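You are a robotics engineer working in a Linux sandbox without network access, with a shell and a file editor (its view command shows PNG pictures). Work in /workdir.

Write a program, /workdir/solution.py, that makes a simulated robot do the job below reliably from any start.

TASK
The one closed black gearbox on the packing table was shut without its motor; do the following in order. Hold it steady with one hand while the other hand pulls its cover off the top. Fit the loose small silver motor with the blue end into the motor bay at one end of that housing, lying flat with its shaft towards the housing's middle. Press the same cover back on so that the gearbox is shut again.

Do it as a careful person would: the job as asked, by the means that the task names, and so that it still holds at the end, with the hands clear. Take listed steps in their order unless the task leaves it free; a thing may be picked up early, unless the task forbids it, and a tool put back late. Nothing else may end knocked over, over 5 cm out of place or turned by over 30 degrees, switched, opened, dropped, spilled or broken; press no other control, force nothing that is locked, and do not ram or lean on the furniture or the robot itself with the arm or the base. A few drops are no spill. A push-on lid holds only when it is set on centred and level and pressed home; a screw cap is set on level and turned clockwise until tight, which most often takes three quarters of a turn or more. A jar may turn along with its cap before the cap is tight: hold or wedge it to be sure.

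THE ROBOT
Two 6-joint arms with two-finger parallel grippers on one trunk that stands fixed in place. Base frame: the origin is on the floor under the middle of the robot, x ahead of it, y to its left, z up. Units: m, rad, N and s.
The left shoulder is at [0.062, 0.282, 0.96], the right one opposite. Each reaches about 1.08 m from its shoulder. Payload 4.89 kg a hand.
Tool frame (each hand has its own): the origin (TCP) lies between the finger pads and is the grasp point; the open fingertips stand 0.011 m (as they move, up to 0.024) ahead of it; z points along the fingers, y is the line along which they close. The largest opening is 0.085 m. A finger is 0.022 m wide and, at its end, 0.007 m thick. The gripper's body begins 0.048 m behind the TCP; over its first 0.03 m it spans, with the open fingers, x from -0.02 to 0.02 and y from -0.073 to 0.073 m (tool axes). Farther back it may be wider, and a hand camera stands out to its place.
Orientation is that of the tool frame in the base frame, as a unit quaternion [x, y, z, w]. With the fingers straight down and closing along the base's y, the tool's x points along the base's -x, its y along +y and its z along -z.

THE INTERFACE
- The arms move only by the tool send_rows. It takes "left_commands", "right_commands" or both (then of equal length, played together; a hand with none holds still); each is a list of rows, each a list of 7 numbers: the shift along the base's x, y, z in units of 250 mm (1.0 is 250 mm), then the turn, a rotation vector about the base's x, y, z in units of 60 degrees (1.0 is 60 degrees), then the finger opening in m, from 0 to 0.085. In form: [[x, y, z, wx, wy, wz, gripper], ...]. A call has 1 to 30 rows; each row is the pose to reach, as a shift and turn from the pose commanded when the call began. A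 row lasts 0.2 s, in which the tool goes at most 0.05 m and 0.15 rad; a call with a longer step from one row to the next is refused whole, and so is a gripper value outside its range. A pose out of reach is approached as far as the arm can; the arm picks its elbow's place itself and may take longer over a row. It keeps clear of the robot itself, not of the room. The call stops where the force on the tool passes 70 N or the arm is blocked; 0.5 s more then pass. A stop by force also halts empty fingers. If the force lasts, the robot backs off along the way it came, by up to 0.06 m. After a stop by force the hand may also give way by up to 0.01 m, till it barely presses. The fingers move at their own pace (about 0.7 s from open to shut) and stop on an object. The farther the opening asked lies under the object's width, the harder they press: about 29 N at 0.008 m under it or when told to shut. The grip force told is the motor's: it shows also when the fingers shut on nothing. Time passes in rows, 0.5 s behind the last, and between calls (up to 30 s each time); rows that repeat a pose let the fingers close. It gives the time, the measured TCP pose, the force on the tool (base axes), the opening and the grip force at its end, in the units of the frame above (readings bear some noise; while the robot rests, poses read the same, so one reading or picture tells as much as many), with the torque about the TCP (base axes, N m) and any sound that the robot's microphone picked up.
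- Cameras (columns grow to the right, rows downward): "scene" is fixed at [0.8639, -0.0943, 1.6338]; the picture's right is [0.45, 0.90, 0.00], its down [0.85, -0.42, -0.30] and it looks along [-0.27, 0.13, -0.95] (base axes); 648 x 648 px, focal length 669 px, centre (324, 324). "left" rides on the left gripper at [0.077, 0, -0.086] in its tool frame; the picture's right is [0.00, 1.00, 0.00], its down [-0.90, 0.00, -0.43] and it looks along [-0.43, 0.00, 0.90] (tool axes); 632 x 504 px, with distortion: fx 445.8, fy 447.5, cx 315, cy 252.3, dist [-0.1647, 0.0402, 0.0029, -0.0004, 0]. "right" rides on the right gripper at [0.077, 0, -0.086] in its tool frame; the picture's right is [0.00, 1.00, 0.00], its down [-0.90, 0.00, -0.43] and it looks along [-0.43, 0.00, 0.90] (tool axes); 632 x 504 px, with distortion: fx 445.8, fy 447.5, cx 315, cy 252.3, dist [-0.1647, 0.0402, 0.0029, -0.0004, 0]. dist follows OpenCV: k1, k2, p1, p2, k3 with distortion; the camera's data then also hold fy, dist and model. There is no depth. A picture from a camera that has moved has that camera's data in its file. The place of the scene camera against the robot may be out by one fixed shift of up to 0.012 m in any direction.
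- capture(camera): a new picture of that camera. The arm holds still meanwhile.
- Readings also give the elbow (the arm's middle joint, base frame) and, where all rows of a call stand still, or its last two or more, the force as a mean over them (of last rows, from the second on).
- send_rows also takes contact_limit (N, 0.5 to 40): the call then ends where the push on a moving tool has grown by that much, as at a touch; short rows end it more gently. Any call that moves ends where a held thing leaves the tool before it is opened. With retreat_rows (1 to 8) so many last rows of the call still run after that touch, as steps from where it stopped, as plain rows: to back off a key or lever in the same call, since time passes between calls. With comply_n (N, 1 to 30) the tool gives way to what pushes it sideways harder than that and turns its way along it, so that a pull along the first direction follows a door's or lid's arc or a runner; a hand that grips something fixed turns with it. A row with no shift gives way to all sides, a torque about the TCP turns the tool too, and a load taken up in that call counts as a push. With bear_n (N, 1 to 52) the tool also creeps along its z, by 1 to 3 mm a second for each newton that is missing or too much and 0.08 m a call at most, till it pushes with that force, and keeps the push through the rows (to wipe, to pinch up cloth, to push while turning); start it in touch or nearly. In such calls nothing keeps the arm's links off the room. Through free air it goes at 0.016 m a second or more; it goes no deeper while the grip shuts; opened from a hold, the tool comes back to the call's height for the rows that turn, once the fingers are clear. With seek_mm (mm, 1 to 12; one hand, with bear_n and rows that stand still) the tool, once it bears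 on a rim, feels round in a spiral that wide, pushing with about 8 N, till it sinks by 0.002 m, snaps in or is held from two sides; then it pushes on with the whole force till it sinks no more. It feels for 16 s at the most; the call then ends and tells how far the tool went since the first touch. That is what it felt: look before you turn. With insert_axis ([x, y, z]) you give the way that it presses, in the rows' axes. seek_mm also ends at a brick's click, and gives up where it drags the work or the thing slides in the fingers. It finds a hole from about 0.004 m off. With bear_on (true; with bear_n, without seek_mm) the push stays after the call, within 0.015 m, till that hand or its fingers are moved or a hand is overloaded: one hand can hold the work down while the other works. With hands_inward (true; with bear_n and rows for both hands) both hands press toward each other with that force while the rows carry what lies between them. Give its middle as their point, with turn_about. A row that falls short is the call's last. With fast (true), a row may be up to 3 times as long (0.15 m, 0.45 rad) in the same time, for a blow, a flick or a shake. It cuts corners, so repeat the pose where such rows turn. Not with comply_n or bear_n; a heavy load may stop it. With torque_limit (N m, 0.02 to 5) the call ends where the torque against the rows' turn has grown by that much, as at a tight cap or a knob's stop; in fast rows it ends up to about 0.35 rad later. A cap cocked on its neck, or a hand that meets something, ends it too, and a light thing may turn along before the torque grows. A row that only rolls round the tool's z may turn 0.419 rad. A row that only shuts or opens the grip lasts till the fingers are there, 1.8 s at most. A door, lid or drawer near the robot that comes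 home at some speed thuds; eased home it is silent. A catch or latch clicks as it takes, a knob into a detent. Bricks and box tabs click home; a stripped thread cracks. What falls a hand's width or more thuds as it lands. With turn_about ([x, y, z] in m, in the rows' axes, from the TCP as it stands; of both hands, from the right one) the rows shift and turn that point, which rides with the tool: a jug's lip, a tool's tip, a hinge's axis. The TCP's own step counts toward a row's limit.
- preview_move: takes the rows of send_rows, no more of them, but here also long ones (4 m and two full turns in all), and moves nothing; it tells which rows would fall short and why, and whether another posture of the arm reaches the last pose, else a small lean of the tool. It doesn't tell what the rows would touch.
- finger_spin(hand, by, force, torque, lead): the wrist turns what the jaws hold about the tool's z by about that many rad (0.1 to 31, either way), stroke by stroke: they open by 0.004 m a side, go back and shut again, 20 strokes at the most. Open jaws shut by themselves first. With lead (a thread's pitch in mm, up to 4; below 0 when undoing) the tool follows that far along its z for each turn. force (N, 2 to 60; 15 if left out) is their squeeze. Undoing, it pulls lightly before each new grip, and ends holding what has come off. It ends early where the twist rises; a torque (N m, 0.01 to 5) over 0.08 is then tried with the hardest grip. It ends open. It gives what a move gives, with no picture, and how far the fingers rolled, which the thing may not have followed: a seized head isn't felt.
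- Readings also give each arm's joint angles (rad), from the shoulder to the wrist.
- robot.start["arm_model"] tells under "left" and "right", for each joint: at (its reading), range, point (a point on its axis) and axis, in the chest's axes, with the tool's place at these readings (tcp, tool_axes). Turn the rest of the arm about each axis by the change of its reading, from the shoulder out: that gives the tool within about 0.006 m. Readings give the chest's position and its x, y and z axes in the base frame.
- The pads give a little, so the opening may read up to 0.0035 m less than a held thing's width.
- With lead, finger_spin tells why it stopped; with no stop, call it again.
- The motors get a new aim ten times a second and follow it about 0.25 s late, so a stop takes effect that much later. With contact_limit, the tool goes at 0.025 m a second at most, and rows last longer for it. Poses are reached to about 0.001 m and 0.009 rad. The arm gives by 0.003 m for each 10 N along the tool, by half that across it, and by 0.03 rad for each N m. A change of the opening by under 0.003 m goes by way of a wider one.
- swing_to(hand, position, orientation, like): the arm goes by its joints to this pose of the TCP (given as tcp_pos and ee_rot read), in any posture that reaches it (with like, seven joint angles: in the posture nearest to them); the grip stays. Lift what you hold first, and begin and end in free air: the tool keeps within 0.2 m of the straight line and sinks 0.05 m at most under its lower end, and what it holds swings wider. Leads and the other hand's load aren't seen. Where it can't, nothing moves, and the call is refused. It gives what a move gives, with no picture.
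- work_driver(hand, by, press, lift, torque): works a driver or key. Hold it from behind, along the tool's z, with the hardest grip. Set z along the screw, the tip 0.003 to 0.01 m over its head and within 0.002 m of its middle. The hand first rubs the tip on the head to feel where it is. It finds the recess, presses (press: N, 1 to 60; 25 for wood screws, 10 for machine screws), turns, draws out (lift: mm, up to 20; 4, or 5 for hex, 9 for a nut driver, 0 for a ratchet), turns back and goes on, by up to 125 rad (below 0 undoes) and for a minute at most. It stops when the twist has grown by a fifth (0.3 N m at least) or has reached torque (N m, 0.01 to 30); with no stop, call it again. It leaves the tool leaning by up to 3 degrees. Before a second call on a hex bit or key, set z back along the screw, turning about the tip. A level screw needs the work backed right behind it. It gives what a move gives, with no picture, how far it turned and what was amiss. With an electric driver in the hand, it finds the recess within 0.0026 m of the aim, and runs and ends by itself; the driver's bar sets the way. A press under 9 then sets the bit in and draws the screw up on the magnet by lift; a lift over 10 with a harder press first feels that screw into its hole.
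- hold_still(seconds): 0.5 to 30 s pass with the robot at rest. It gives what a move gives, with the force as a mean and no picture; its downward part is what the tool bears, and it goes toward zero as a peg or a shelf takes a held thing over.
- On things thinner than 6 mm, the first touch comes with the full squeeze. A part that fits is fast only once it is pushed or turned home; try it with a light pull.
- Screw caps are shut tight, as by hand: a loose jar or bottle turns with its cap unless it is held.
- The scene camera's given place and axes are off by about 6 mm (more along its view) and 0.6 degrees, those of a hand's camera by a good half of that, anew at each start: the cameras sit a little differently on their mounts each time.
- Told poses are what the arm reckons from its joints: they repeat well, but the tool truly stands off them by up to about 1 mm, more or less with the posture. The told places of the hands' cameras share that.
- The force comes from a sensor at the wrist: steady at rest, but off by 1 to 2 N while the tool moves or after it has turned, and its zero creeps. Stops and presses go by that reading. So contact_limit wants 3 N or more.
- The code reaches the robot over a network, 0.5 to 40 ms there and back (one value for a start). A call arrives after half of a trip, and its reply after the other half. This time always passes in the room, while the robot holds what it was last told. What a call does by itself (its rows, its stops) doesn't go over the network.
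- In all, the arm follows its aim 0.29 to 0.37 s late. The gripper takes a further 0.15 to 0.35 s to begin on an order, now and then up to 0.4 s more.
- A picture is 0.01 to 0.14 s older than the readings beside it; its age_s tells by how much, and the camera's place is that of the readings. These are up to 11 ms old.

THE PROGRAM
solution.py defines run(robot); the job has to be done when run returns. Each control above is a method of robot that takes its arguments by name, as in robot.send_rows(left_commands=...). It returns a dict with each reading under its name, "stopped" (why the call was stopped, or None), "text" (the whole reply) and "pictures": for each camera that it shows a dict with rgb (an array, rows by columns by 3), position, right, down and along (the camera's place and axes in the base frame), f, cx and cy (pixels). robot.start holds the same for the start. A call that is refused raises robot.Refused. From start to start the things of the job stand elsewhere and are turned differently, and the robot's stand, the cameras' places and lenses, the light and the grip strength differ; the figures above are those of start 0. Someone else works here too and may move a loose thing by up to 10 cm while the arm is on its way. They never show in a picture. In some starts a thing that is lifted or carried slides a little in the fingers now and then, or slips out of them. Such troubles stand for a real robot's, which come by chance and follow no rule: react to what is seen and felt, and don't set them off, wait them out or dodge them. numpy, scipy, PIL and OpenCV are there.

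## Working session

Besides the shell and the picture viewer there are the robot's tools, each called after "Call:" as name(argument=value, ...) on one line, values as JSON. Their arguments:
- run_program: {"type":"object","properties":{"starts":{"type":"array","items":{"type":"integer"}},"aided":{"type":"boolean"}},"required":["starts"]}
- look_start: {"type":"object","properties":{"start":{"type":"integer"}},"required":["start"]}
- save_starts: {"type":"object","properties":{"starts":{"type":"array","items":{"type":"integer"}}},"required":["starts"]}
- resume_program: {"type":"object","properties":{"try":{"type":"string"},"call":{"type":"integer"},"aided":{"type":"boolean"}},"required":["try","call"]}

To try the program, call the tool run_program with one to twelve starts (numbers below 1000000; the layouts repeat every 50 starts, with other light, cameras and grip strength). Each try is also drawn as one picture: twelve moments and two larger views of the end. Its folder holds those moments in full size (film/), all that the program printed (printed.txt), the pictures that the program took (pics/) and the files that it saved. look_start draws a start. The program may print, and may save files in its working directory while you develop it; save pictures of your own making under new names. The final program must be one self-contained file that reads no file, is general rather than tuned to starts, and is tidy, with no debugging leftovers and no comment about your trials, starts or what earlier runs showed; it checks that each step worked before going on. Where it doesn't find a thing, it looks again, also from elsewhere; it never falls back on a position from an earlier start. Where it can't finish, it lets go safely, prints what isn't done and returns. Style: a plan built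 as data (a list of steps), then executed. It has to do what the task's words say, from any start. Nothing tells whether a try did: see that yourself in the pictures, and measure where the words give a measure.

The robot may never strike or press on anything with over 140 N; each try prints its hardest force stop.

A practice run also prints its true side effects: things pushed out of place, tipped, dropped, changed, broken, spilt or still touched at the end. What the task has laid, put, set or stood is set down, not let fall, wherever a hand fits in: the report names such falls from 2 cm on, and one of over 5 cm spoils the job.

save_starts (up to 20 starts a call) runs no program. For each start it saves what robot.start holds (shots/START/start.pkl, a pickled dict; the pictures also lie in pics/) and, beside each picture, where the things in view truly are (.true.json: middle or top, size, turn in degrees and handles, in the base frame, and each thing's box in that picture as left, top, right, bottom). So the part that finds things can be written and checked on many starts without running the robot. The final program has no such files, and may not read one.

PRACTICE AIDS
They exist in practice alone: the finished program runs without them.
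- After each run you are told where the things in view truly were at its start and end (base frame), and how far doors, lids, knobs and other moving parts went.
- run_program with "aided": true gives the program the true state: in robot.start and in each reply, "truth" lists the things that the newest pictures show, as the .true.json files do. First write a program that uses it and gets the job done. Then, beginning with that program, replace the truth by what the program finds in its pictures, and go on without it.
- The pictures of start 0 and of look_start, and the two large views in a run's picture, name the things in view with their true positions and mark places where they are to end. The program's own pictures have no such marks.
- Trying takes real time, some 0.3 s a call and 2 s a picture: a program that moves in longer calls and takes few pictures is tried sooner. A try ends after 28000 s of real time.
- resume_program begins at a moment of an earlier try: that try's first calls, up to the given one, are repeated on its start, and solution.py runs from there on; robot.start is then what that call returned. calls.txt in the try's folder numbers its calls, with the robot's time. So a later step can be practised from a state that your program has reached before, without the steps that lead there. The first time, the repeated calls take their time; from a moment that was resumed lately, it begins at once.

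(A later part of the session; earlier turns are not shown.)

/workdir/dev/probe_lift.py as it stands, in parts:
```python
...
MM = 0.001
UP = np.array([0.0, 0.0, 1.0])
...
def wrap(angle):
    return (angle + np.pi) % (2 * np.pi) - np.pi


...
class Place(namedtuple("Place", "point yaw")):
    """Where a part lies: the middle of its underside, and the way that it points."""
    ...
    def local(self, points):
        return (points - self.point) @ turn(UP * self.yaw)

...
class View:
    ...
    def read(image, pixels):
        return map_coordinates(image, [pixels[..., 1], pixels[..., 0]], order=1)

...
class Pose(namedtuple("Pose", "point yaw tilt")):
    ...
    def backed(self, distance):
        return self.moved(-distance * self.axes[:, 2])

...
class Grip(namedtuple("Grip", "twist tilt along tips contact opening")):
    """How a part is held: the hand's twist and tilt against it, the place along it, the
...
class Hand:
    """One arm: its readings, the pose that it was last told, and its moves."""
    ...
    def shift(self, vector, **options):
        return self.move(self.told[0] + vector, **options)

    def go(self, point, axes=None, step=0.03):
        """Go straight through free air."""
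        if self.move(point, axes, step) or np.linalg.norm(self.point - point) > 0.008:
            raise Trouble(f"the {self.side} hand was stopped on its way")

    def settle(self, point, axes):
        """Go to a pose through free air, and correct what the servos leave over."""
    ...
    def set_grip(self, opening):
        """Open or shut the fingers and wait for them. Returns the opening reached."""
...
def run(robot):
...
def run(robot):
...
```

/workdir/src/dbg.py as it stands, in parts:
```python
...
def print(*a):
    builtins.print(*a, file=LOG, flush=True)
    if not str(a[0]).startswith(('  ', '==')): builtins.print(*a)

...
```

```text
truly, at the start (base frame, m): closed gearbox middle [0.837, -0.2, 0.765], turned 45.0 degrees; toy motor middle [0.885, -0.048, 0.768], turned -45.0 degrees; motor bay top [0.809, -0.227, 0.762], turned 45.0 degrees; top left spares cabinet drawer middle [0.896, 0.112, 1.008], slid to 0.0 (shut 0.0, open 0.125); second left spares cabinet drawer middle [0.896, 0.112, 0.935], slid to 0.0 (shut 0.0, open 0.125); gearbox cover middle [0.837, -0.2, 0.776], turned 45.0 degrees; third left spares cabinet drawer middle [0.896, 0.112, 0.862], slid to 0.0 (shut 0.0, open 0.125); top second spares cabinet drawer middle [0.965, 0.044, 1.008], slid to 0.0 (shut 0.0, open 0.125); second second spares cabinet drawer middle [0.965, 0.044, 0.935], slid to 0.0 (shut 0.0, open 0.125); bottom left spares cabinet drawer middle [0.896, 0.112, 0.789], slid to 0.0 (shut 0.0, open 0.125); third second spares cabinet drawer middle [0.965, 0.044, 0.862], slid to 0.0 (shut 0.0, open 0.125); bottom second spares cabinet drawer middle [0.965, 0.044, 0.789], slid to 0.0 (shut 0.0, open 0.125); top third spares cabinet drawer middle [1.033, -0.025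, 1.008], slid to 0.0 (shut 0.0, open 0.125)
truly, at the end (base frame, m): closed gearbox middle [0.838, -0.2, 0.765], turned 46.0 degrees; motor bay top [0.811, -0.227, 0.762], turned 46.0 degrees; gearbox cover middle [0.838, -0.2, 0.776], turned 46.0 degrees; second third spares cabinet drawer middle [1.033, -0.025, 0.935], slid to 0.0 (shut 0.0, open 0.125); toothed rack middle [1.005, -0.054, 0.775], turned -29.0 degrees; third third spares cabinet drawer middle [1.033, -0.025, 0.862], slid to 0.0 (shut 0.0, open 0.125); second second spares cabinet drawer middle [0.965, 0.044, 0.935], slid to 0.0 (shut 0.0, open 0.125); top third spares cabinet drawer middle [1.033, -0.025, 1.008], slid to 0.0 (shut 0.0, open 0.125); third second spares cabinet drawer middle [0.965, 0.044, 0.862], slid to 0.0 (shut 0.0, open 0.125); top second spares cabinet drawer middle [0.965, 0.044, 1.008], slid to 0.0 (shut 0.0, open 0.125); bottom third spares cabinet drawer middle [1.033, -0.025, 0.789], slid to 0.0 (shut 0.0, open 0.125); toothed rack middle [1.033, -0.031, 0.775], turned -52.0 degrees; bottom second spares cabinet drawer middle [0.965, 0.044, 0.789], slid to 0.0 (shut 0.0, open 0.125); bottom right spares cabinet drawer middle [1.102, -0.093, 0.789], slid to 0.0 (shut 0.0, open 0.125); second left spares cabinet drawer middle [0.896, 0.112, 0.935], slid to 0.0 (shut 0.0, open 0.125); third left spares cabinet drawer middle [0.896, 0.112, 0.862], slid to 0.0 (shut 0.0, open 0.125)
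truly, parts that move: top left spares cabinet drawer slides from 0 (shut) to 125 (open) mm: 0 at the start, 0 to 0 on the way, 0 at the end; second left spares cabinet drawer slides from 0 (shut) to 125 (open) mm: 0 at the start, 0 to 0 on the way, 0 at the end; third left spares cabinet drawer slides from 0 (shut) to 125 (open) mm: 0 at the start, 0 to 0 on the way, 0 at the end; top second spares cabinet drawer slides from 0 (shut) to 125 (open) mm: 0 at the start, 0 to 0 on the way, 0 at the end; second second spares cabinet drawer slides from 0 (shut) to 125 (open) mm: 0 at the start, 0 to 0 on the way, 0 at the end; bottom left spares cabinet drawer slides from 0 (shut) to 125 (open) mm: 0 at the start, 0 to 0 on the way, 0 at the end; third second spares cabinet drawer slides from 0 (shut) to 125 (open) mm: 0 at the start, 0 to 0 on the way, 0 at the end; bottom second spares cabinet drawer slides from 0 (shut) to 125 (open) mm: 0 at the start, 0 to 0 on the way, 0 at the end
The motor is fitted and the gearbox is shut.

start 9477: the program ran to its end; ended at 273 s after 170 calls; force stops 0; side effects: none; picture: runs/061_start9477/film.png
truly, at the start (base frame, m): closed gearbox middle [0.768, -0.081, 0.765], turned 45.0 degrees; toy motor middle [0.806, 0.019, 0.768], turned 86.0 degrees; motor bay top [0.74, -0.108, 0.762], turned 45.0 degrees; top left spares cabinet drawer middle [0.861, 0.147, 1.008], slid to 0.0 (shut 0.0, open 0.125); second left spares cabinet drawer middle [0.861, 0.147, 0.935], slid to 0.0 (shut 0.0, open 0.125); third left spares cabinet drawer middle [0.861, 0.147, 0.862], slid to 0.0 (shut 0.0, open 0.125); gearbox cover middle [0.768, -0.081, 0.776], turned 45.0 degrees; bottom left spares cabinet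 drawer middle [0.861, 0.147, 0.789], slid to 0.0 (shut 0.0, open 0.125); top second spares cabinet drawer middle [0.929, 0.079, 1.008], slid to 0.0 (shut 0.0, open 0.125); second second spares cabinet drawer middle [0.929, 0.079, 0.935], slid to 0.0 (shut 0.0, open 0.125); third second spares cabinet drawer middle [0.929, 0.079, 0.862], slid to 0.0 (shut 0.0, open 0.125)
truly, at the end (base frame, m): closed gearbox middle [0.771, -0.077, 0.765], turned 45.0 degrees; toy motor middle [0.745, -0.104, 0.77], turned 45.0 degrees; motor bay top [0.744, -0.105, 0.762], turned 45.0 degrees; gearbox cover middle [0.771, -0.077, 0.776], turned 45.0 degrees; second second spares cabinet drawer middle [0.929, 0.079, 0.935], slid to 0.0 (shut 0.0, open 0.125); third second spares cabinet drawer middle [0.929, 0.079, 0.862], slid to 0.0 (shut 0.0, open 0.125); top second spares cabinet drawer middle [0.929, 0.079, 1.008], slid to 0.0 (shut 0.0, open 0.125); second left spares cabinet drawer middle [0.861, 0.147, 0.935], slid to 0.0 (shut 0.0, open 0.125); second third spares cabinet drawer middle [0.998, 0.01, 0.935], slid to 0.0 (shut 0.0, open 0.125); third left spares cabinet drawer middle [0.861, 0.147, 0.862], slid to 0.0 (shut 0.0, open 0.125); third third spares cabinet drawer middle [0.998, 0.01, 0.862], slid to 0.0 (shut 0.0, open 0.125); toothed rack middle [0.97, -0.02, 0.775], turned -29.0 degrees; bottom second spares cabinet drawer middle [0.929, 0.079, 0.789], slid to 0.0 (shut 0.0, open 0.125); top left spares cabinet drawer middle [0.861, 0.147, 1.008], slid to 0.0 (shut 0.0, open 0.125); bottom left spares cabinet drawer middle [0.861, 0.147, 0.789], slid to 0.0 (shut 0.0, open 0.125); bottom third spares cabinet drawer middle [0.998, 0.01, 0.789], slid to 0.0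 (shut 0.0, open 0.125)
truly, parts that move: top left spares cabinet drawer slides from 0 (shut) to 125 (open) mm: 0 at the start, 0 to 0 on the way, 0 at the end; second left spares cabinet drawer slides from 0 (shut) to 125 (open) mm: 0 at the start, 0 to 0 on the way, 0 at the end; third left spares cabinet drawer slides from 0 (shut) to 125 (open) mm: 0 at the start, 0 to 0 on the way, 0 at the end; bottom left spares cabinet drawer slides from 0 (shut) to 125 (open) mm: 0 at the start, 0 to 0 on the way, 0 at the end; top second spares cabinet drawer slides from 0 (shut) to 125 (open) mm: 0 at the start, 0 to 0 on the way, 0 at the end; second second spares cabinet drawer slides from 0 (shut) to 125 (open) mm: 0 at the start, 0 to 0 on the way, 0 at the end; third second spares cabinet drawer slides from 0 (shut) to 125 (open) mm: 0 at the start, 0 to 0 on the way, 0 at the end; bottom second spares cabinet drawer slides from 0 (shut) to 125 (open) mm: 0 at the start, 0 to 0 on the way, 0 at the end
The motor is fitted and the gearbox is shut.

start 9533: the program ran to its end; ended at 267 s after 156 calls; force stops 0; side effects: none; picture: runs/061_start9533/film.png
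truly, at the start (base frame, m): closed gearbox middle [0.788, -0.151, 0.765], turned 45.0 degrees; toy motor middle [0.678, -0.134, 0.768], turned -116.0 degrees; motor bay top [0.76, -0.179, 0.762], turned 45.0 degrees; top left spares cabinet drawer middle [0.825, 0.183, 1.008], slid to 0.0 (shut 0.0, open 0.125); second left spares cabinet drawer middle [0.825, 0.183, 0.935], slid to 0.0 (shut 0.0, open 0.125); third left spares cabinet drawer middle [0.825, 0.183, 0.862], slid to 0.0 (shut 0.0, open 0.125); second second spares cabinet drawer middle [0.894, 0.114, 0.935], slid to 0.0 (shut 0.0, open 0.125); gearbox cover middle [0.788, -0.151, 0.776], turned 45.0 degrees; bottom left spares cabinet drawer middle [0.825, 0.183, 0.789], slid to 0.0 (shut 0.0, open 0.125); third second spares cabinet drawer middle [0.894, 0.114, 0.862], slid to 0.0 (shut 0.0, open 0.125)
truly, at the end (base frame, m): closed gearbox middle [0.789, -0.151, 0.765], turned 45.0 degrees; toy motor middle [0.763, -0.178, 0.77], turned 45.0 degrees; motor bay top [0.762, -0.179, 0.762], turned 45.0 degrees; gearbox cover middle [0.789, -0.151, 0.776], turned 45.0 degrees; second third spares cabinet drawer middle [0.963, 0.046, 0.935], slid to 0.0 (shut 0.0, open 0.125); toothed rack middle [0.934, 0.016, 0.775], turned -29.0 degrees; third third spares cabinet drawer middle [0.963, 0.046, 0.862], slid to 0.0 (shut 0.0, open 0.125); second second spares cabinet drawer middle [0.894, 0.114, 0.935], slid to 0.0 (shut 0.0, open 0.125); third second spares cabinet drawer middle [0.894, 0.114, 0.862], slid to 0.0 (shut 0.0, open 0.125); bottom third spares cabinet drawer middle [0.963, 0.046, 0.789], slid to 0.0 (shut 0.0, open 0.125); toothed rack middle [0.962, 0.039, 0.775], turned -52.0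 degrees; top second spares cabinet drawer middle [0.894, 0.114, 1.008], slid to 0.0 (shut 0.0, open 0.125); bottom right spares cabinet drawer middle [1.031, -0.023, 0.789], slid to 0.0 (shut 0.0, open 0.125); bottom second spares cabinet drawer middle [0.894, 0.114, 0.789], slid to 0.0 (shut 0.0, open 0.125); second left spares cabinet drawer middle [0.825, 0.183, 0.935], slid to 0.0 (shut 0.0, open 0.125); third left spares cabinet drawer middle [0.825, 0.183, 0.862], slid to 0.0 (shut 0.0, open 0.125)
truly, parts that move: top left spares cabinet drawer slides from 0 (shut) to 125 (open) mm: 0 at the start, 0 to 0 on the way, 0 at the end; second left spares cabinet drawer slides from 0 (shut) to 125 (open) mm: 0 at the start, 0 to 0 on the way, 0 at the end; third left spares cabinet drawer slides from 0 (shut) to 125 (open) mm: 0 at the start, 0 to 0 on the way, 0 at the end; second second spares cabinet drawer slides from 0 (shut) to 125 (open) mm: 0 at the start, 0 to 0 on the way, 0 at the end; bottom left spares cabinet drawer slides from 0 (shut) to 125 (open) mm: 0 at the start, 0 to 0 on the way, 0 at the end; third second spares cabinet drawer slides from 0 (shut) to 125 (open) mm: 0 at the start, 0 to 0 on the way, 0 at the end; top second spares cabinet drawer slides from 0 (shut) to 125 (open) mm: 0 at the start, 0 to 0 on the way, 0 at the end; bottom second spares cabinet drawer slides from 0 (shut) to 125 (open) mm: 0 at the start, 0 to 0 on the way, 0 at the end
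The motor is fitted and the gearbox is shut.

start 9589: the program ran to its end; ended at 255 s after 154 calls; force stops 0; side effects: none; picture: runs/061_start9589/film.png
truly, at the start (base frame, m): closed gearbox middle [0.735, -0.099, 0.765], turned 45.0 degrees; toy motor middle [0.641, -0.053, 0.768], turned 108.0 degrees; motor bay top [0.708, -0.126, 0.762], turned 45.0 degrees; top left spares cabinet drawer middle [0.825, 0.183, 1.008], slid to 0.0 (shut 0.0, open 0.125); second left spares cabinet drawer middle [0.825, 0.183, 0.935], slid to 0.0 (shut 0.0, open 0.125); third left spares cabinet drawer middle [0.825, 0.183, 0.862], slid to 0.0 (shut 0.0, open 0.125); top second spares cabinet drawer middle [0.894, 0.114, 1.008], slid to 0.0 (shut 0.0, open 0.125); second second spares cabinet drawer middle [0.894, 0.114, 0.935], slid to 0.0 (shut 0.0, open 0.125); bottom left spares cabinet drawer middle [0.825, 0.183, 0.789], slid to 0.0 (shut 0.0, open 0.125); third second spares cabinet drawer middle [0.894, 0.114, 0.862], slid to 0.0 (shut 0.0, open 0.125); gearbox cover middle [0.735, -0.099, 0.776], turned 45.0 degrees; top third spares cabinet drawer middle [0.963, 0.046, 1.008], slid to 0.0 (shut 0.0, open 0.125); bottom second spares cabinet drawer middle [0.894, 0.114, 0.789], slid to 0.0 (shut 0.0, open 0.125); second third spares cabinet drawer middle [0.963, 0.046, 0.935], slid to 0.0 (shut 0.0, open 0.125); third third spares cabinet drawer middle [0.963, 0.046, 0.862], slid to 0.0 (shut 0.0, open 0.125); toothed rack middle [0.934, 0.016, 0.775], turned -29.0 degrees
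truly, at the end (base frame, m): closed gearbox middle [0.738, -0.094, 0.765], turned 45.0 degrees; toy motor middle [0.711, -0.121, 0.77], turned 46.0 degrees; motor bay top [0.71, -0.122, 0.762], turned 45.0 degrees; gearbox cover middle [0.738, -0.094, 0.776], turned 45.0 degrees; second second spares cabinet drawer middle [0.894, 0.114, 0.935], slid to 0.0 (shut 0.0, open 0.125); second third spares cabinet drawer middle [0.963, 0.046, 0.935], slid to 0.0 (shut 0.0, open 0.125); third second spares cabinet drawer middle [0.894, 0.114, 0.862], slid to 0.0 (shut 0.0, open 0.125); toothed rack middle [0.934, 0.016, 0.775], turned -29.0 degrees; third third spares cabinet drawer middle [0.963, 0.046, 0.862], slid to 0.0 (shut 0.0, open 0.125); top second spares cabinet drawer middle [0.894, 0.114, 1.008], slid to 0.0 (shut 0.0, open 0.125); top third spares cabinet drawer middle [0.963, 0.046, 1.008], slid to 0.0 (shut 0.0, open 0.125); bottom second spares cabinet drawer middle [0.894, 0.114, 0.789], slid to 0.0 (shut 0.0, open 0.125); second left spares cabinet drawer middle [0.825, 0.183, 0.935], slid to 0.0 (shut 0.0, open 0.125); bottom third spares cabinet drawer middle [0.963, 0.046, 0.789], slid to 0.0 (shut 0.0, open 0.125); third left spares cabinet drawer middle [0.825, 0.183, 0.862], slid to 0.0 (shut 0.0, open 0.125); toothed rack middle [0.962, 0.039, 0.775], turned -52.0 degrees
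truly, parts that move: top left spares cabinet drawer slides from 0 (shut) to 125 (open) mm: 0 at the start, 0 to 0 on the way, 0 at the end; second left spares cabinet drawer slides from 0 (shut) to 125 (open) mm: 0 at the start, 0 to 0 on the way, 0 at the end; third left spares cabinet drawer slides from 0 (shut) to 125 (open) mm: 0 at the start, 0 to 0 on the way, 0 at the end; top second spares cabinet drawer slides from 0 (shut) to 125 (open) mm: 0 at the start, 0 to 0 on the way, 0 at the end; second second spares cabinet drawer slides from 0 (shut) to 125 (open) mm: 0 at the start, 0 to 0 on the way, 0 at the end; bottom left spares cabinet drawer slides from 0 (shut) to 125 (open) mm: 0 at the start, 0 to 0 on the way, 0 at the end; third second spares cabinet drawer slides from 0 (shut) to 125 (open) mm: 0 at the start, 0 to 0 on the way, 0 at the end; top third spares cabinet drawer slides from 0 (shut) to 125 (open) mm: 0 at the start, 0 to 0 on the way, 0 at the end
The motor is fitted and the gearbox is shut.

start 9644: the program ran to its end; ended at 261 s after 158 calls; force stops 0; side effects: none; picture: runs/061_start9644/film.png
truly, at the start (base frame, m): closed gearbox middle [0.769, -0.133, 0.765], turned 45.0 degrees; toy motor middle [0.767, -0.218, 0.768], turned 1.0 degrees; motor bay top [0.742, -0.16, 0.762], turned 45.0 degrees; second left spares cabinet drawer middle [0.825, 0.183, 0.935], slid to 0.0 (shut 0.0, open 0.125); third left spares cabinet drawer middle [0.825, 0.183, 0.862], slid to 0.0 (shut 0.0, open 0.125); second second spares cabinet drawer middle [0.894, 0.114, 0.935], slid to 0.0 (shut 0.0, open 0.125); third second spares cabinet drawer middle [0.894, 0.114, 0.862], slid to 0.0 (shut 0.0, open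 0.125); bottom left spares cabinet drawer middle [0.825, 0.183, 0.789], slid to 0.0 (shut 0.0, open 0.125); gearbox cover middle [0.769, -0.133, 0.776], turned 45.0 degrees; bottom second spares cabinet drawer middle [0.894, 0.114, 0.789], slid to 0.0 (shut 0.0, open 0.125); third third spares cabinet drawer middle [0.963, 0.046, 0.862], slid to 0.0 (shut 0.0, open 0.125); toothed rack middle [0.934, 0.016, 0.775], turned -29.0 degrees; bottom third spares cabinet drawer middle [0.963, 0.046, 0.789], slid to 0.0 (shut 0.0, open 0.125); third right spares cabinet drawer middle [1.031, -0.023, 0.862], slid to 0.0 (shut 0.0, open 0.125)
truly, at the end (base frame, m): closed gearbox middle [0.771, -0.132, 0.765], turned 44.0 degrees; toy motor middle [0.744, -0.159, 0.77], turned 45.0 degrees; motor bay top [0.743, -0.159, 0.762], turned 44.0 degrees; gearbox cover middle [0.771, -0.132, 0.776], turned 44.0 degrees; second third spares cabinet drawer middle [0.963, 0.046, 0.935], slid to 0.0 (shut 0.0, open 0.125); toothed rack middle [0.934, 0.016, 0.775], turned -29.0 degrees; third third spares cabinet drawer middle [0.963, 0.046, 0.862], slid to 0.0 (shut 0.0, open 0.125); second second spares cabinet drawer middle [0.894, 0.114, 0.935], slid to 0.0 (shut 0.0, open 0.125); third second spares cabinet drawer middle [0.894, 0.114, 0.862], slid to 0.0 (shut 0.0, open 0.125); second right spares cabinet drawer middle [1.031, -0.023, 0.935], slid to 0.0 (shut 0.0, open 0.125); third right spares cabinet drawer middle [1.031, -0.023, 0.862], slid to 0.0 (shut 0.0, open 0.125); top second spares cabinet drawer middle [0.894, 0.114, 1.008], slid to 0.0 (shut 0.0, open 0.125); bottom third spares cabinet drawer middle [0.963, 0.046, 0.789], slid to 0.0 (shut 0.0, open 0.125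); toothed rack middle [0.962, 0.039, 0.775], turned -52.0 degrees; bottom second spares cabinet drawer middle [0.894, 0.114, 0.789], slid to 0.0 (shut 0.0, open 0.125); bottom right spares cabinet drawer middle [1.031, -0.023, 0.789], slid to 0.0 (shut 0.0, open 0.125)
truly, parts that move: second left spares cabinet drawer slides from 0 (shut) to 125 (open) mm: 0 at the start, 0 to 0 on the way, 0 at the end; third left spares cabinet drawer slides from 0 (shut) to 125 (open) mm: 0 at the start, 0 to 0 on the way, 0 at the end; second second spares cabinet drawer slides from 0 (shut) to 125 (open) mm: 0 at the start, 0 to 0 on the way, 0 at the end; third second spares cabinet drawer slides from 0 (shut) to 125 (open) mm: 0 at the start, 0 to 0 on the way, 0 at the end; bottom left spares cabinet drawer slides from 0 (shut) to 125 (open) mm: 0 at the start, 0 to 0 on the way, 0 at the end; bottom second spares cabinet drawer slides from 0 (shut) to 125 (open) mm: 0 at the start, 0 to 0 on the way, 0 at the end; third third spares cabinet drawer slides from 0 (shut) to 125 (open) mm: 0 at the start, 0 to 0 on the way, 0 at the end; bottom third spares cabinet drawer slides from 0 (shut) to 125 (open) mm: 0 at the start, 0 to 0 on the way, 0 at the end
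The motor is fitted and the gearbox is shut.

start 9691: the program ran to its end; ended at 328 s after 211 calls; force stops 0; side effects: none; picture: runs/061_start9691/film.png
truly, at the start (base frame, m): closed gearbox middle [0.866, -0.088, 0.765], turned 45.0 degrees; toy motor middle [0.729, 0.075, 0.768], turned -82.0 degrees; motor bay top [0.839, -0.115, 0.762], turned 45.0 degrees; top left spares cabinet drawer middle [0.931, 0.218, 1.008], slid to 0.0 (shut 0.0, open 0.125); second left spares cabinet drawer middle [0.931, 0.218, 0.935], slid to 0.0 (shut 0.0, open 0.125); third left spares cabinet drawer middle [0.931, 0.218, 0.862], slid to 0.0 (shut 0.0, open 0.125); top second spares cabinet drawer middle [1.0, 0.15, 1.008], slid to 0.0 (shut 0.0, open 0.125); bottom left spares cabinet drawer middle [0.931, 0.218, 0.789], slid to 0.0 (shut 0.0, open 0.125); second second spares cabinet drawer middle [1.0, 0.15, 0.935], slid to 0.0 (shut 0.0, open 0.125); third second spares cabinet drawer middle [1.0, 0.15, 0.862], slid to 0.0 (shut 0.0, open 0.125); bottom second spares cabinet drawer middle [1.0, 0.15, 0.789], slid to 0.0 (shut 0.0, open 0.125); gearbox cover middle [0.866, -0.088, 0.776], turned 45.0 degrees
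truly, at the end (base frame, m): closed gearbox middle [0.867, -0.09, 0.765], turned 45.0 degrees; toy motor middle [0.839, -0.118, 0.77], turned 45.0 degrees; motor bay top [0.839, -0.118, 0.762], turned 45.0 degrees; gearbox cover middle [0.867, -0.09, 0.776], turned 45.0 degrees; toothed rack middle [1.04, 0.052, 0.775], turned -29.0 degrees; third third spares cabinet drawer middle [1.069, 0.081, 0.862], slid to 0.0 (shut 0.0, open 0.125); second second spares cabinet drawer middle [1.0, 0.15, 0.935], slid to 0.0 (shut 0.0, open 0.125); third second spares cabinet drawer middle [1.0, 0.15, 0.862], slid to 0.0 (shut 0.0, open 0.125); top second spares cabinet drawer middle [1.0, 0.15, 1.008], slid to 0.0 (shut 0.0, open 0.125); third right spares cabinet drawer middle [1.137, 0.013, 0.862], slid to 0.0 (shut 0.0, open 0.125); bottom third spares cabinet drawer middle [1.069, 0.081, 0.789], slid to 0.0 (shut 0.0, open 0.125); toothed rack middle [1.068, 0.075, 0.775], turned -52.0 degrees; bottom second spares cabinet drawer middle [1.0, 0.15, 0.789], slid to 0.0 (shut 0.0, open 0.125); second left spares cabinet drawer middle [0.931, 0.218, 0.935], slid to 0.0 (shut 0.0, open 0.125); bottom right spares cabinet drawer middle [1.137, 0.013, 0.789], slid to 0.0 (shut 0.0, open 0.125); third left spares cabinet drawer middle [0.931, 0.218, 0.862], slid to 0.0 (shut 0.0, open 0.125)
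truly, parts that move: top left spares cabinet drawer slides from 0 (shut) to 125 (open) mm: 0 at the start, 0 to 0 on the way, 0 at the end; second left spares cabinet drawer slides from 0 (shut) to 125 (open) mm: 0 at the start, 0 to 0 on the way, 0 at the end; third left spares cabinet drawer slides from 0 (shut) to 125 (open) mm: 0 at the start, 0 to 0 on the way, 0 at the end; top second spares cabinet drawer slides from 0 (shut) to 125 (open) mm: 0 at the start, 0 to 0 on the way, 0 at the end; bottom left spares cabinet drawer slides from 0 (shut) to 125 (open) mm: 0 at the start, 0 to 0 on the way, 0 at the end; second second spares cabinet drawer slides from 0 (shut) to 125 (open) mm: 0 at the start, 0 to 0 on the way, 0 at the end; third second spares cabinet drawer slides from 0 (shut) to 125 (open) mm: 0 at the start, 0 to 0 on the way, 0 at the end; bottom second spares cabinet drawer slides from 0 (shut) to 125 (open) mm: 0 at the start, 0 to 0 on the way, 0 at the end
Could not bring the gearbox to the holding hand: the gearbox slipped out of the fingers.
Could not pull the cover off: the cover slipped out of the fingers.
Could not put the gearbox back: the gearbox slipped out of the fingers.
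The motor is fitted and the gearbox is shut.
```

```bash
cd /workdir
cat dev/endpics.py; for d in runs/061_*; do echo $d $(tail -1 $d/calls.txt); done; sed -n '/^def run(robot):/,$p' dev/probe_lift.py | tail -48 | head -8
```

```text
import sys, glob
from PIL import Image, ImageDraw
out, runs = sys.argv[1], sys.argv[2:]
rows=[]
for r in runs:
    fs=sorted(glob.glob(f'runs/{r}/pics/*_right.png'))
    rows.append((r,fs[-6:]))
W,H=300,400
m=Image.new('RGB',(6*W,len(rows)*H))
for j,(r,fs) in enumerate(rows):
    for i,f in enumerate(fs):
        im=Image.open(f).crop((166,10,466,410))
        ImageDraw.Draw(im).text((4,4),r[-4:]+' '+f.split('/')[-1],fill='yellow')
        m.paste(im,(i*W,j*H))
m.save(out)
runs/061_start9148 184 299.6 s send_rows
runs/061_start9198 175 287.0 s send_rows
runs/061_start9201 145 237.2 s send_rows
runs/061_start9256 151 239.1 s send_rows
runs/061_start9313 155 255.2 s send_rows
runs/061_start9369 226 349.6 s send_rows
runs/061_start9422 169 294.1 s send_rows
runs/061_start9477 170 272.7 s send_rows
runs/061_start9533 156 266.6 s send_rows
runs/061_start9589 154 254.7 s send_rows
runs/061_start9644 158 261.1 s send_rows
runs/061_start9691 211 327.5 s send_rows
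        print(f"Could not let go cleanly: {trouble}.")
    print("Not done:", ", ".join(step.name for step in PLAN[np.argmax(failures):]) + ".")


def run(robot):
    readings = dict(robot.start)
    send = robot.send_rows
```

```bash
cd /workdir && python3 dev/endpics.py dev/end061.png 061_start9422 061_start9369 && python3 - <<'E'
t=open('dev/probe_lift.py').read()
i=t.rindex('def run(robot):')
head=t[:i]
probe='''def run(robot):
    readings = dict(robot.start)
    heard = []
    class Spy:
        def send_rows(self, **kw):
            r = robot.send_rows(**kw)
            heard.extend(l for l in r["text"].split("\\n") if l.startswith("heard"))
            return r

    def show():
        found = {}
        for camera in ("scene", "right"):
            for thing in robot.capture(camera=camera).get("truth", []):
                found[thing["name"]] = thing
        return found

    hand = Hand(Spy(), "right", readings)
    found = show()
    for _ in range(3):
        box = found["closed gearbox"]
        place = Place(np.array([*box["centre"][:2], 0.76]), np.radians(box["yaw"]))
        grip = Grip(0, hand.pose.tilt, -0.012, 0.0135, 0.017, 0.045)
        if abs(wrap(hand.pose.yaw - place.yaw)) > 1.6:
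            grip = grip._replace(twist=np.pi)
        pose = grip.pose(place)
        hand.set_grip(0.045)
        hand.go(pose.backed(0.05).point, pose.axes)
        hand.settle(pose.point, pose.axes)
        width = hand.set_grip(0.0)
        hand.shift(UP * 0.010, step=0.003, rest=2)
        found = show()
        box, cover, motor = (found.get(n) for n in ("closed gearbox", "gearbox cover", "toy motor"))
        if cover["centre"][2] > 0.781:
            print("COVER IS", "FAST" if box["centre"][2] > 0.770 else "LOOSE", box["centre"], cover["centre"], width, heard)
            if motor:
                print("motor in box, mm:", (Place(np.array(box["centre"]), np.radians(box["yaw"])).local(np.array(motor["centre"])) / MM).round(1), motor["yaw"] - box["yaw"], motor["tilt"] - box["tilt"])
            return
        print("slipped")
'''
open('dev/probe_lift2.py','w').write(head+probe)
E
cp dev/probe_lift2.py solution.py; python3 -c "import ast;ast.parse(open('solution.py').read())"
```

```text
(no output)
```

View /workdir/dev/end061.png

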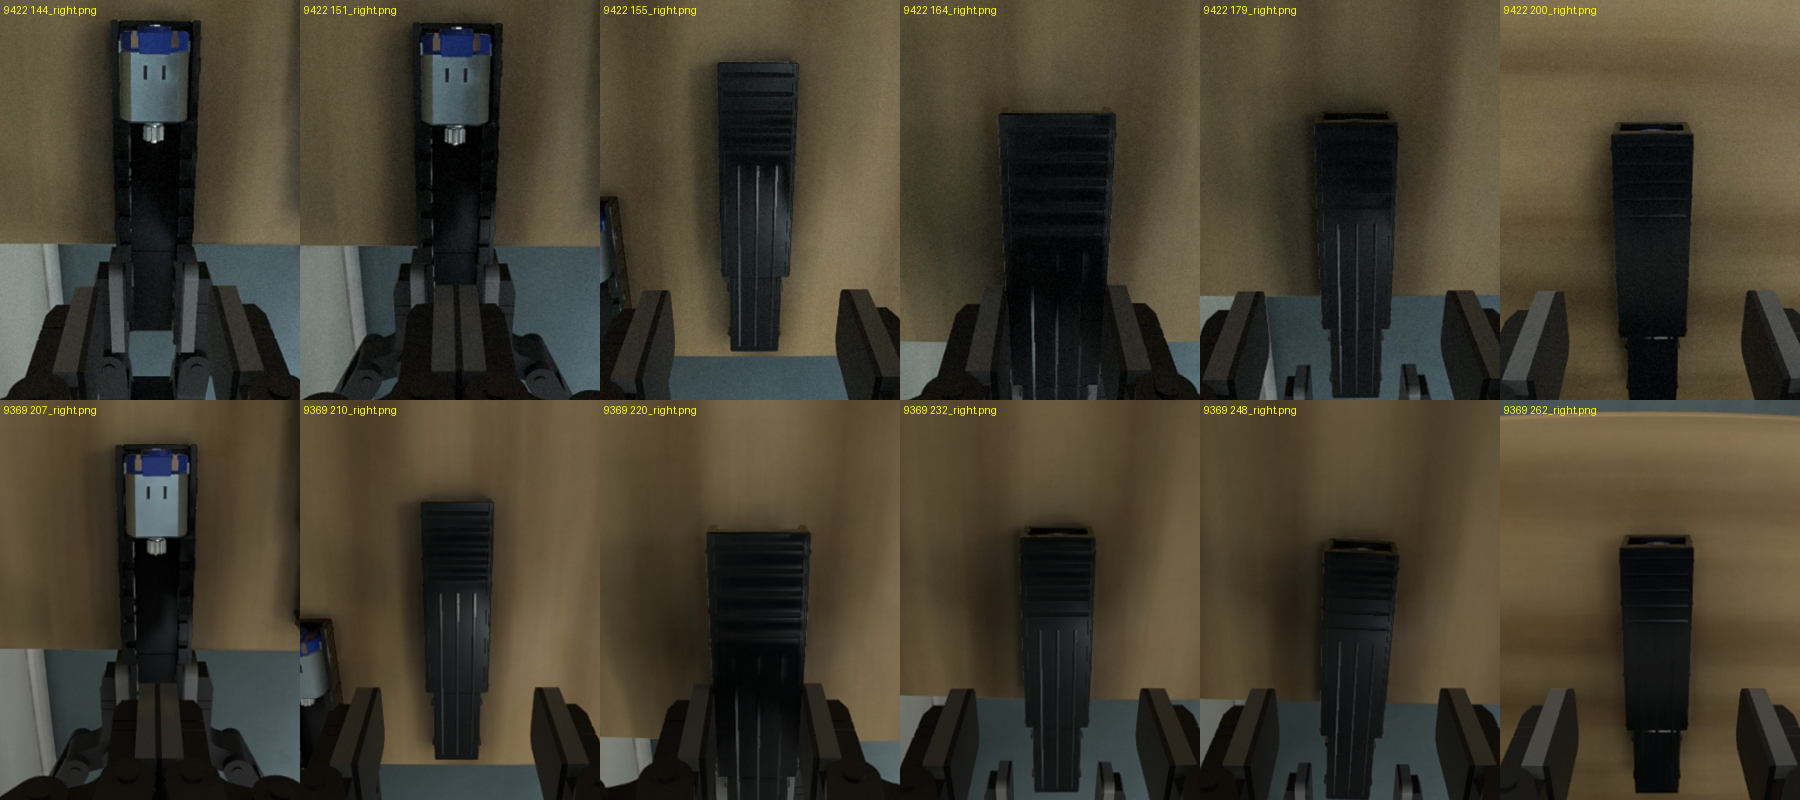

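Call:
resume_program(try="061_start9148", call=184, aided=true)

```text
start 9148: the program ran to its end; ended at 312 s after 12 calls; force stops 0; side effects: housing shut/cap is still touched; picture: runs/062_start9148/film.png
truly, at the start (base frame, m): closed gearbox middle [0.693, -0.057, 0.765], turned 45.0 degrees; toy motor middle [0.537, 0.109, 0.768], turned -15.0 degrees; motor bay top [0.666, -0.084, 0.762], turned 45.0 degrees; top left spares cabinet drawer middle [0.861, 0.147, 1.008], slid to 0.0 (shut 0.0, open 0.125); second left spares cabinet drawer middle [0.861, 0.147, 0.935], slid to 0.0 (shut 0.0, open 0.125); gearbox cover middle [0.693, -0.057, 0.776], turned 45.0 degrees; third left spares cabinet drawer middle [0.861, 0.147, 0.862], slid to 0.0 (shut 0.0, open 0.125); top second spares cabinet drawer middle [0.929, 0.079, 1.008], slid to 0.0 (shut 0.0, open 0.125); bottom left spares cabinet drawer middle [0.861, 0.147, 0.789], slid to 0.0 (shut 0.0, open 0.125); second second spares cabinet drawer middle [0.929, 0.079, 0.935], slid to 0.0 (shut 0.0, open 0.125); third second spares cabinet drawer middle [0.929, 0.079, 0.862], slid to 0.0 (shut 0.0, open 0.125)
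truly, at the end (base frame, m): closed gearbox middle [0.694, -0.056, 0.775], turned 45.0 degrees; toy motor middle [0.668, -0.083, 0.779], turned 45.0 degrees; motor bay top [0.667, -0.083, 0.772], turned 45.0 degrees; gearbox cover middle [0.694, -0.056, 0.786], turned 45.0 degrees; bottom left spares cabinet drawer middle [0.861, 0.147, 0.789], slid to 0.0 (shut 0.0, open 0.125); third left spares cabinet drawer middle [0.861, 0.147, 0.862], slid to 0.0 (shut 0.0, open 0.125); bottom second spares cabinet drawer middle [0.929, 0.079, 0.789], slid to 0.0 (shut 0.0, open 0.125); third second spares cabinet drawer middle [0.929, 0.079, 0.862], slid to 0.0 (shut 0.0, open 0.125); second left spares cabinet drawer middle [0.861, 0.147, 0.935], slid to 0.0 (shut 0.0, open 0.125); second second spares cabinet drawer middle [0.929, 0.079, 0.935], slid to 0.0 (shut 0.0, open 0.125); bottom third spares cabinet drawer middle [0.998, 0.01, 0.789], slid to 0.0 (shut 0.0, open 0.125); third third spares cabinet drawer middle [0.998, 0.01, 0.862], slid to 0.0 (shut 0.0, open 0.125); top left spares cabinet drawer middle [0.861, 0.147, 1.008], slid to 0.0 (shut 0.0, open 0.125); second third spares cabinet drawer middle [0.998, 0.01, 0.935], slid to 0.0 (shut 0.0, open 0.125); top second spares cabinet drawer middle [0.929, 0.079, 1.008], slid to 0.0 (shut 0.0, open 0.125); top third spares cabinet drawer middle [0.998, 0.01, 1.008], slid to 0.0 (shut 0.0, open 0.125)
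truly, parts that move: top left spares cabinet drawer slides from 0 (shut) to 125 (open) mm: 0 at the start, 0 to 0 on the way, 0 at the end; second left spares cabinet drawer slides from 0 (shut) to 125 (open) mm: 0 at the start, 0 to 0 on the way, 0 at the end; third left spares cabinet drawer slides from 0 (shut) to 125 (open) mm: 0 at the start, 0 to 0 on the way, 0 at the end; top second spares cabinet drawer slides from 0 (shut) to 125 (open) mm: 0 at the start, 0 to 0 on the way, 0 at the end; bottom left spares cabinet drawer slides from 0 (shut) to 125 (open) mm: 0 at the start, 0 to 0 on the way, 0 at the end; second second spares cabinet drawer slides from 0 (shut) to 125 (open) mm: 0 at the start, 0 to 0 on the way, 0 at the end; third second spares cabinet drawer slides from 0 (shut) to 125 (open) mm: 0 at the start, 0 to 0 on the way, 0 at the end; bottom second spares cabinet drawer slides from 0 (shut) to 125 (open) mm: 0 at the start, 0 to 0 on the way, 0 at the end
COVER IS FAST [0.694, -0.056, 0.775] [0.694, -0.056, 0.786] 0.0259 []
motor in box, mm: [-37.5  -0.7   4. ] 0.0 0
```

Call:
resume_program(try="061_start9369", call=226, aided=true)

```text
start 9369: the program ran to its end; ended at 359 s after 10 calls; force stops 0; side effects: housing shut/cap is still touched; picture: runs/063_start9369/film.png
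truly, at the start (base frame, m): closed gearbox middle [0.781, -0.074, 0.765], turned 45.0 degrees; toy motor middle [0.691, -0.073, 0.768], turned -156.0 degrees; motor bay top [0.754, -0.102, 0.762], turned 45.0 degrees; gearbox cover middle [0.781, -0.074, 0.776], turned 45.0 degrees; second left spares cabinet drawer middle [0.932, 0.147, 0.935], slid to 0.0 (shut 0.0, open 0.125); third left spares cabinet drawer middle [0.932, 0.147, 0.862], slid to 0.0 (shut 0.0, open 0.125)
truly, at the end (base frame, m): closed gearbox middle [0.782, -0.072, 0.775], turned 44.0 degrees; toy motor middle [0.755, -0.098, 0.779], turned 45.0 degrees; motor bay top [0.754, -0.099, 0.771], turned 44.0 degrees; gearbox cover middle [0.782, -0.072, 0.785], turned 44.0 degrees; bottom second spares cabinet drawer middle [1.0, 0.079, 0.789], slid to 0.0 (shut 0.0, open 0.125); bottom left spares cabinet drawer middle [0.932, 0.147, 0.789], slid to 0.0 (shut 0.0, open 0.125); toothed rack middle [1.04, -0.02, 0.775], turned -29.0 degrees; third second spares cabinet drawer middle [1.0, 0.079, 0.862], slid to 0.0 (shut 0.0, open 0.125); third left spares cabinet drawer middle [0.932, 0.147, 0.862], slid to 0.0 (shut 0.0, open 0.125); second left spares cabinet drawer middle [0.932, 0.147, 0.935], slid to 0.0 (shut 0.0, open 0.125); bottom third spares cabinet drawer middle [1.069, 0.01, 0.789], slid to 0.0 (shut 0.0, open 0.125); bottom right spares cabinet drawer middle [1.137, -0.058, 0.789], slid to 0.0 (shut 0.0, open 0.125)
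truly, parts that move: second left spares cabinet drawer slides from 0 (shut) to 125 (open) mm: 0 at the start, 0 to 0 on the way, 0 at the end; third left spares cabinet drawer slides from 0 (shut) to 125 (open) mm: 0 at the start, 0 to 0 on the way, 0 at the end; bottom left spares cabinet drawer slides from 0 (shut) to 125 (open) mm: 0 at the start, 0 to 0 on the way, 0 at the end; third second spares cabinet drawer slides from 0 (shut) to 125 (open) mm: 0 at the start, 0 to 0 on the way, 0 at the end; bottom second spares cabinet drawer slides from 0 (shut) to 125 (open) mm: 0 at the start, 0 to 0 on the way, 0 at the end; bottom third spares cabinet drawer slides from 0 (shut) to 125 (open) mm: 0 at the start, 0 to 0 on the way, 0 at the end; bottom right spares cabinet drawer slides from 0 (shut) to 125 (open) mm: 0 at the start, 0 to 0 on the way, 0 at the end; third third spares cabinet drawer slides from 0 (shut) to 125 (open) mm: 0 at the start, 0 to 0 on the way, 0 at the end
COVER IS FAST [0.782, -0.072, 0.775] [0.782, -0.072, 0.785] 0.026 []
motor in box, mm: [-37.5   0.1   4. ] 1.0 0
```

Call:
resume_program(try="061_start9422", call=169, aided=true)

```text
start 9422: the program ran to its end; ended at 304 s after 10 calls; force stops 0; side effects: housing shut/cap is still touched; picture: runs/064_start9422/film.png
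truly, at the start (base frame, m): closed gearbox middle [0.837, -0.2, 0.765], turned 45.0 degrees; toy motor middle [0.885, -0.048, 0.768], turned -45.0 degrees; motor bay top [0.809, -0.227, 0.762], turned 45.0 degrees; top left spares cabinet drawer middle [0.896, 0.112, 1.008], slid to 0.0 (shut 0.0, open 0.125); second left spares cabinet drawer middle [0.896, 0.112, 0.935], slid to 0.0 (shut 0.0, open 0.125); gearbox cover middle [0.837, -0.2, 0.776], turned 45.0 degrees; third left spares cabinet drawer middle [0.896, 0.112, 0.862], slid to 0.0 (shut 0.0, open 0.125); top second spares cabinet drawer middle [0.965, 0.044, 1.008], slid to 0.0 (shut 0.0, open 0.125); second second spares cabinet drawer middle [0.965, 0.044, 0.935], slid to 0.0 (shut 0.0, open 0.125); bottom left spares cabinet drawer middle [0.896, 0.112, 0.789], slid to 0.0 (shut 0.0, open 0.125); third second spares cabinet drawer middle [0.965, 0.044, 0.862], slid to 0.0 (shut 0.0, open 0.125); bottom second spares cabinet drawer middle [0.965, 0.044, 0.789], slid to 0.0 (shut 0.0, open 0.125); top third spares cabinet drawer middle [1.033, -0.025, 1.008], slid to 0.0 (shut 0.0, open 0.125)
truly, at the end (base frame, m): closed gearbox middle [0.838, -0.199, 0.775], turned 45.0 degrees; toy motor middle [0.811, -0.226, 0.779], turned 44.0 degrees; motor bay top [0.81, -0.227, 0.772], turned 45.0 degrees; gearbox cover middle [0.838, -0.199, 0.786], turned 45.0 degrees; bottom third spares cabinet drawer middle [1.033, -0.025, 0.789], slid to 0.0 (shut 0.0, open 0.125); third third spares cabinet drawer middle [1.033, -0.025, 0.862], slid to 0.0 (shut 0.0, open 0.125); bottom second spares cabinet drawer middle [0.965, 0.044, 0.789], slid to 0.0 (shut 0.0, open 0.125); third second spares cabinet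 drawer middle [0.965, 0.044, 0.862], slid to 0.0 (shut 0.0, open 0.125); second third spares cabinet drawer middle [1.033, -0.025, 0.935], slid to 0.0 (shut 0.0, open 0.125); second second spares cabinet drawer middle [0.965, 0.044, 0.935], slid to 0.0 (shut 0.0, open 0.125); bottom left spares cabinet drawer middle [0.896, 0.112, 0.789], slid to 0.0 (shut 0.0, open 0.125); third left spares cabinet drawer middle [0.896, 0.112, 0.862], slid to 0.0 (shut 0.0, open 0.125); top third spares cabinet drawer middle [1.033, -0.025, 1.008], slid to 0.0 (shut 0.0, open 0.125); top second spares cabinet drawer middle [0.965, 0.044, 1.008], slid to 0.0 (shut 0.0, open 0.125); second left spares cabinet drawer middle [0.896, 0.112, 0.935], slid to 0.0 (shut 0.0, open 0.125); top left spares cabinet drawer middle [0.896, 0.112, 1.008], slid to 0.0 (shut 0.0, open 0.125)
truly, parts that move: top left spares cabinet drawer slides from 0 (shut) to 125 (open) mm: 0 at the start, 0 to 0 on the way, 0 at the end; second left spares cabinet drawer slides from 0 (shut) to 125 (open) mm: 0 at the start, 0 to 0 on the way, 0 at the end; third left spares cabinet drawer slides from 0 (shut) to 125 (open) mm: 0 at the start, 0 to 0 on the way, 0 at the end; top second spares cabinet drawer slides from 0 (shut) to 125 (open) mm: 0 at the start, 0 to 0 on the way, 0 at the end; second second spares cabinet drawer slides from 0 (shut) to 125 (open) mm: 0 at the start, 0 to 0 on the way, 0 at the end; bottom left spares cabinet drawer slides from 0 (shut) to 125 (open) mm: 0 at the start, 0 to 0 on the way, 0 at the end; third second spares cabinet drawer slides from 0 (shut) to 125 (open) mm: 0 at the start, 0 to 0 on the way, 0 at the end; bottom second spares cabinet drawer slides from 0 (shut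) to 125 (open) mm: 0 at the start, 0 to 0 on the way, 0 at the end
COVER IS FAST [0.838, -0.199, 0.775] [0.838, -0.199, 0.786] 0.0261 []
motor in box, mm: [-38.2  -0.    4. ] -1.0 0
```

Call:
resume_program(try="061_start9691", call=211, aided=true)

```text
start 9691: the program ran to its end; ended at 335 s after 9 calls; force stops 0; side effects: housing shut/cap is still touched; picture: runs/065_start9691/film.png
truly, at the start (base frame, m): closed gearbox middle [0.866, -0.088, 0.765], turned 45.0 degrees; toy motor middle [0.729, 0.075, 0.768], turned -82.0 degrees; motor bay top [0.839, -0.115, 0.762], turned 45.0 degrees; top left spares cabinet drawer middle [0.931, 0.218, 1.008], slid to 0.0 (shut 0.0, open 0.125); second left spares cabinet drawer middle [0.931, 0.218, 0.935], slid to 0.0 (shut 0.0, open 0.125); third left spares cabinet drawer middle [0.931, 0.218, 0.862], slid to 0.0 (shut 0.0, open 0.125); top second spares cabinet drawer middle [1.0, 0.15, 1.008], slid to 0.0 (shut 0.0, open 0.125); bottom left spares cabinet drawer middle [0.931, 0.218, 0.789], slid to 0.0 (shut 0.0, open 0.125); second second spares cabinet drawer middle [1.0, 0.15, 0.935], slid to 0.0 (shut 0.0, open 0.125); third second spares cabinet drawer middle [1.0, 0.15, 0.862], slid to 0.0 (shut 0.0, open 0.125); bottom second spares cabinet drawer middle [1.0, 0.15, 0.789], slid to 0.0 (shut 0.0, open 0.125); gearbox cover middle [0.866, -0.088, 0.776], turned 45.0 degrees
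truly, at the end (base frame, m): closed gearbox middle [0.867, -0.09, 0.775], turned 45.0 degrees; toy motor middle [0.839, -0.118, 0.779], turned 46.0 degrees; motor bay top [0.839, -0.118, 0.771], turned 45.0 degrees; gearbox cover middle [0.867, -0.09, 0.785], turned 45.0 degrees; bottom third spares cabinet drawer middle [1.069, 0.081, 0.789], slid to 0.0 (shut 0.0, open 0.125); bottom second spares cabinet drawer middle [1.0, 0.15, 0.789], slid to 0.0 (shut 0.0, open 0.125); third second spares cabinet drawer middle [1.0, 0.15, 0.862], slid to 0.0 (shut 0.0, open 0.125); bottom right spares cabinet drawer middle [1.137, 0.013, 0.789], slid to 0.0 (shut 0.0, open 0.125); second second spares cabinet drawer middle [1.0, 0.15, 0.935], slid to 0.0 (shut 0.0, open 0.125); bottom left spares cabinet drawer middle [0.931, 0.218, 0.789], slid to 0.0 (shut 0.0, open 0.125); third left spares cabinet drawer middle [0.931, 0.218, 0.862], slid to 0.0 (shut 0.0, open 0.125); top second spares cabinet drawer middle [1.0, 0.15, 1.008], slid to 0.0 (shut 0.0, open 0.125); second left spares cabinet drawer middle [0.931, 0.218, 0.935], slid to 0.0 (shut 0.0, open 0.125); top left spares cabinet drawer middle [0.931, 0.218, 1.008], slid to 0.0 (shut 0.0, open 0.125)
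truly, parts that move: top left spares cabinet drawer slides from 0 (shut) to 125 (open) mm: 0 at the start, 0 to 0 on the way, 0 at the end; second left spares cabinet drawer slides from 0 (shut) to 125 (open) mm: 0 at the start, 0 to 0 on the way, 0 at the end; third left spares cabinet drawer slides from 0 (shut) to 125 (open) mm: 0 at the start, 0 to 0 on the way, 0 at the end; top second spares cabinet drawer slides from 0 (shut) to 125 (open) mm: 0 at the start, 0 to 0 on the way, 0 at the end; bottom left spares cabinet drawer slides from 0 (shut) to 125 (open) mm: 0 at the start, 0 to 0 on the way, 0 at the end; second second spares cabinet drawer slides from 0 (shut) to 125 (open) mm: 0 at the start, 0 to 0 on the way, 0 at the end; third second spares cabinet drawer slides from 0 (shut) to 125 (open) mm: 0 at the start, 0 to 0 on the way, 0 at the end; bottom second spares cabinet drawer slides from 0 (shut) to 125 (open) mm: 0 at the start, 0 to 0 on the way, 0 at the end
COVER IS FAST [0.867, -0.09, 0.775] [0.867, -0.09, 0.785] 0.0261 []
motor in box, mm: [-39.6   0.    4. ] 1.0 0
```

```bash
cd /workdir; cmp solution.py dev/probe_lift2.py && echo probe in place; ls runs | tail -3
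```

```text
probe in place
063_start9369
064_start9422
065_start9691
```

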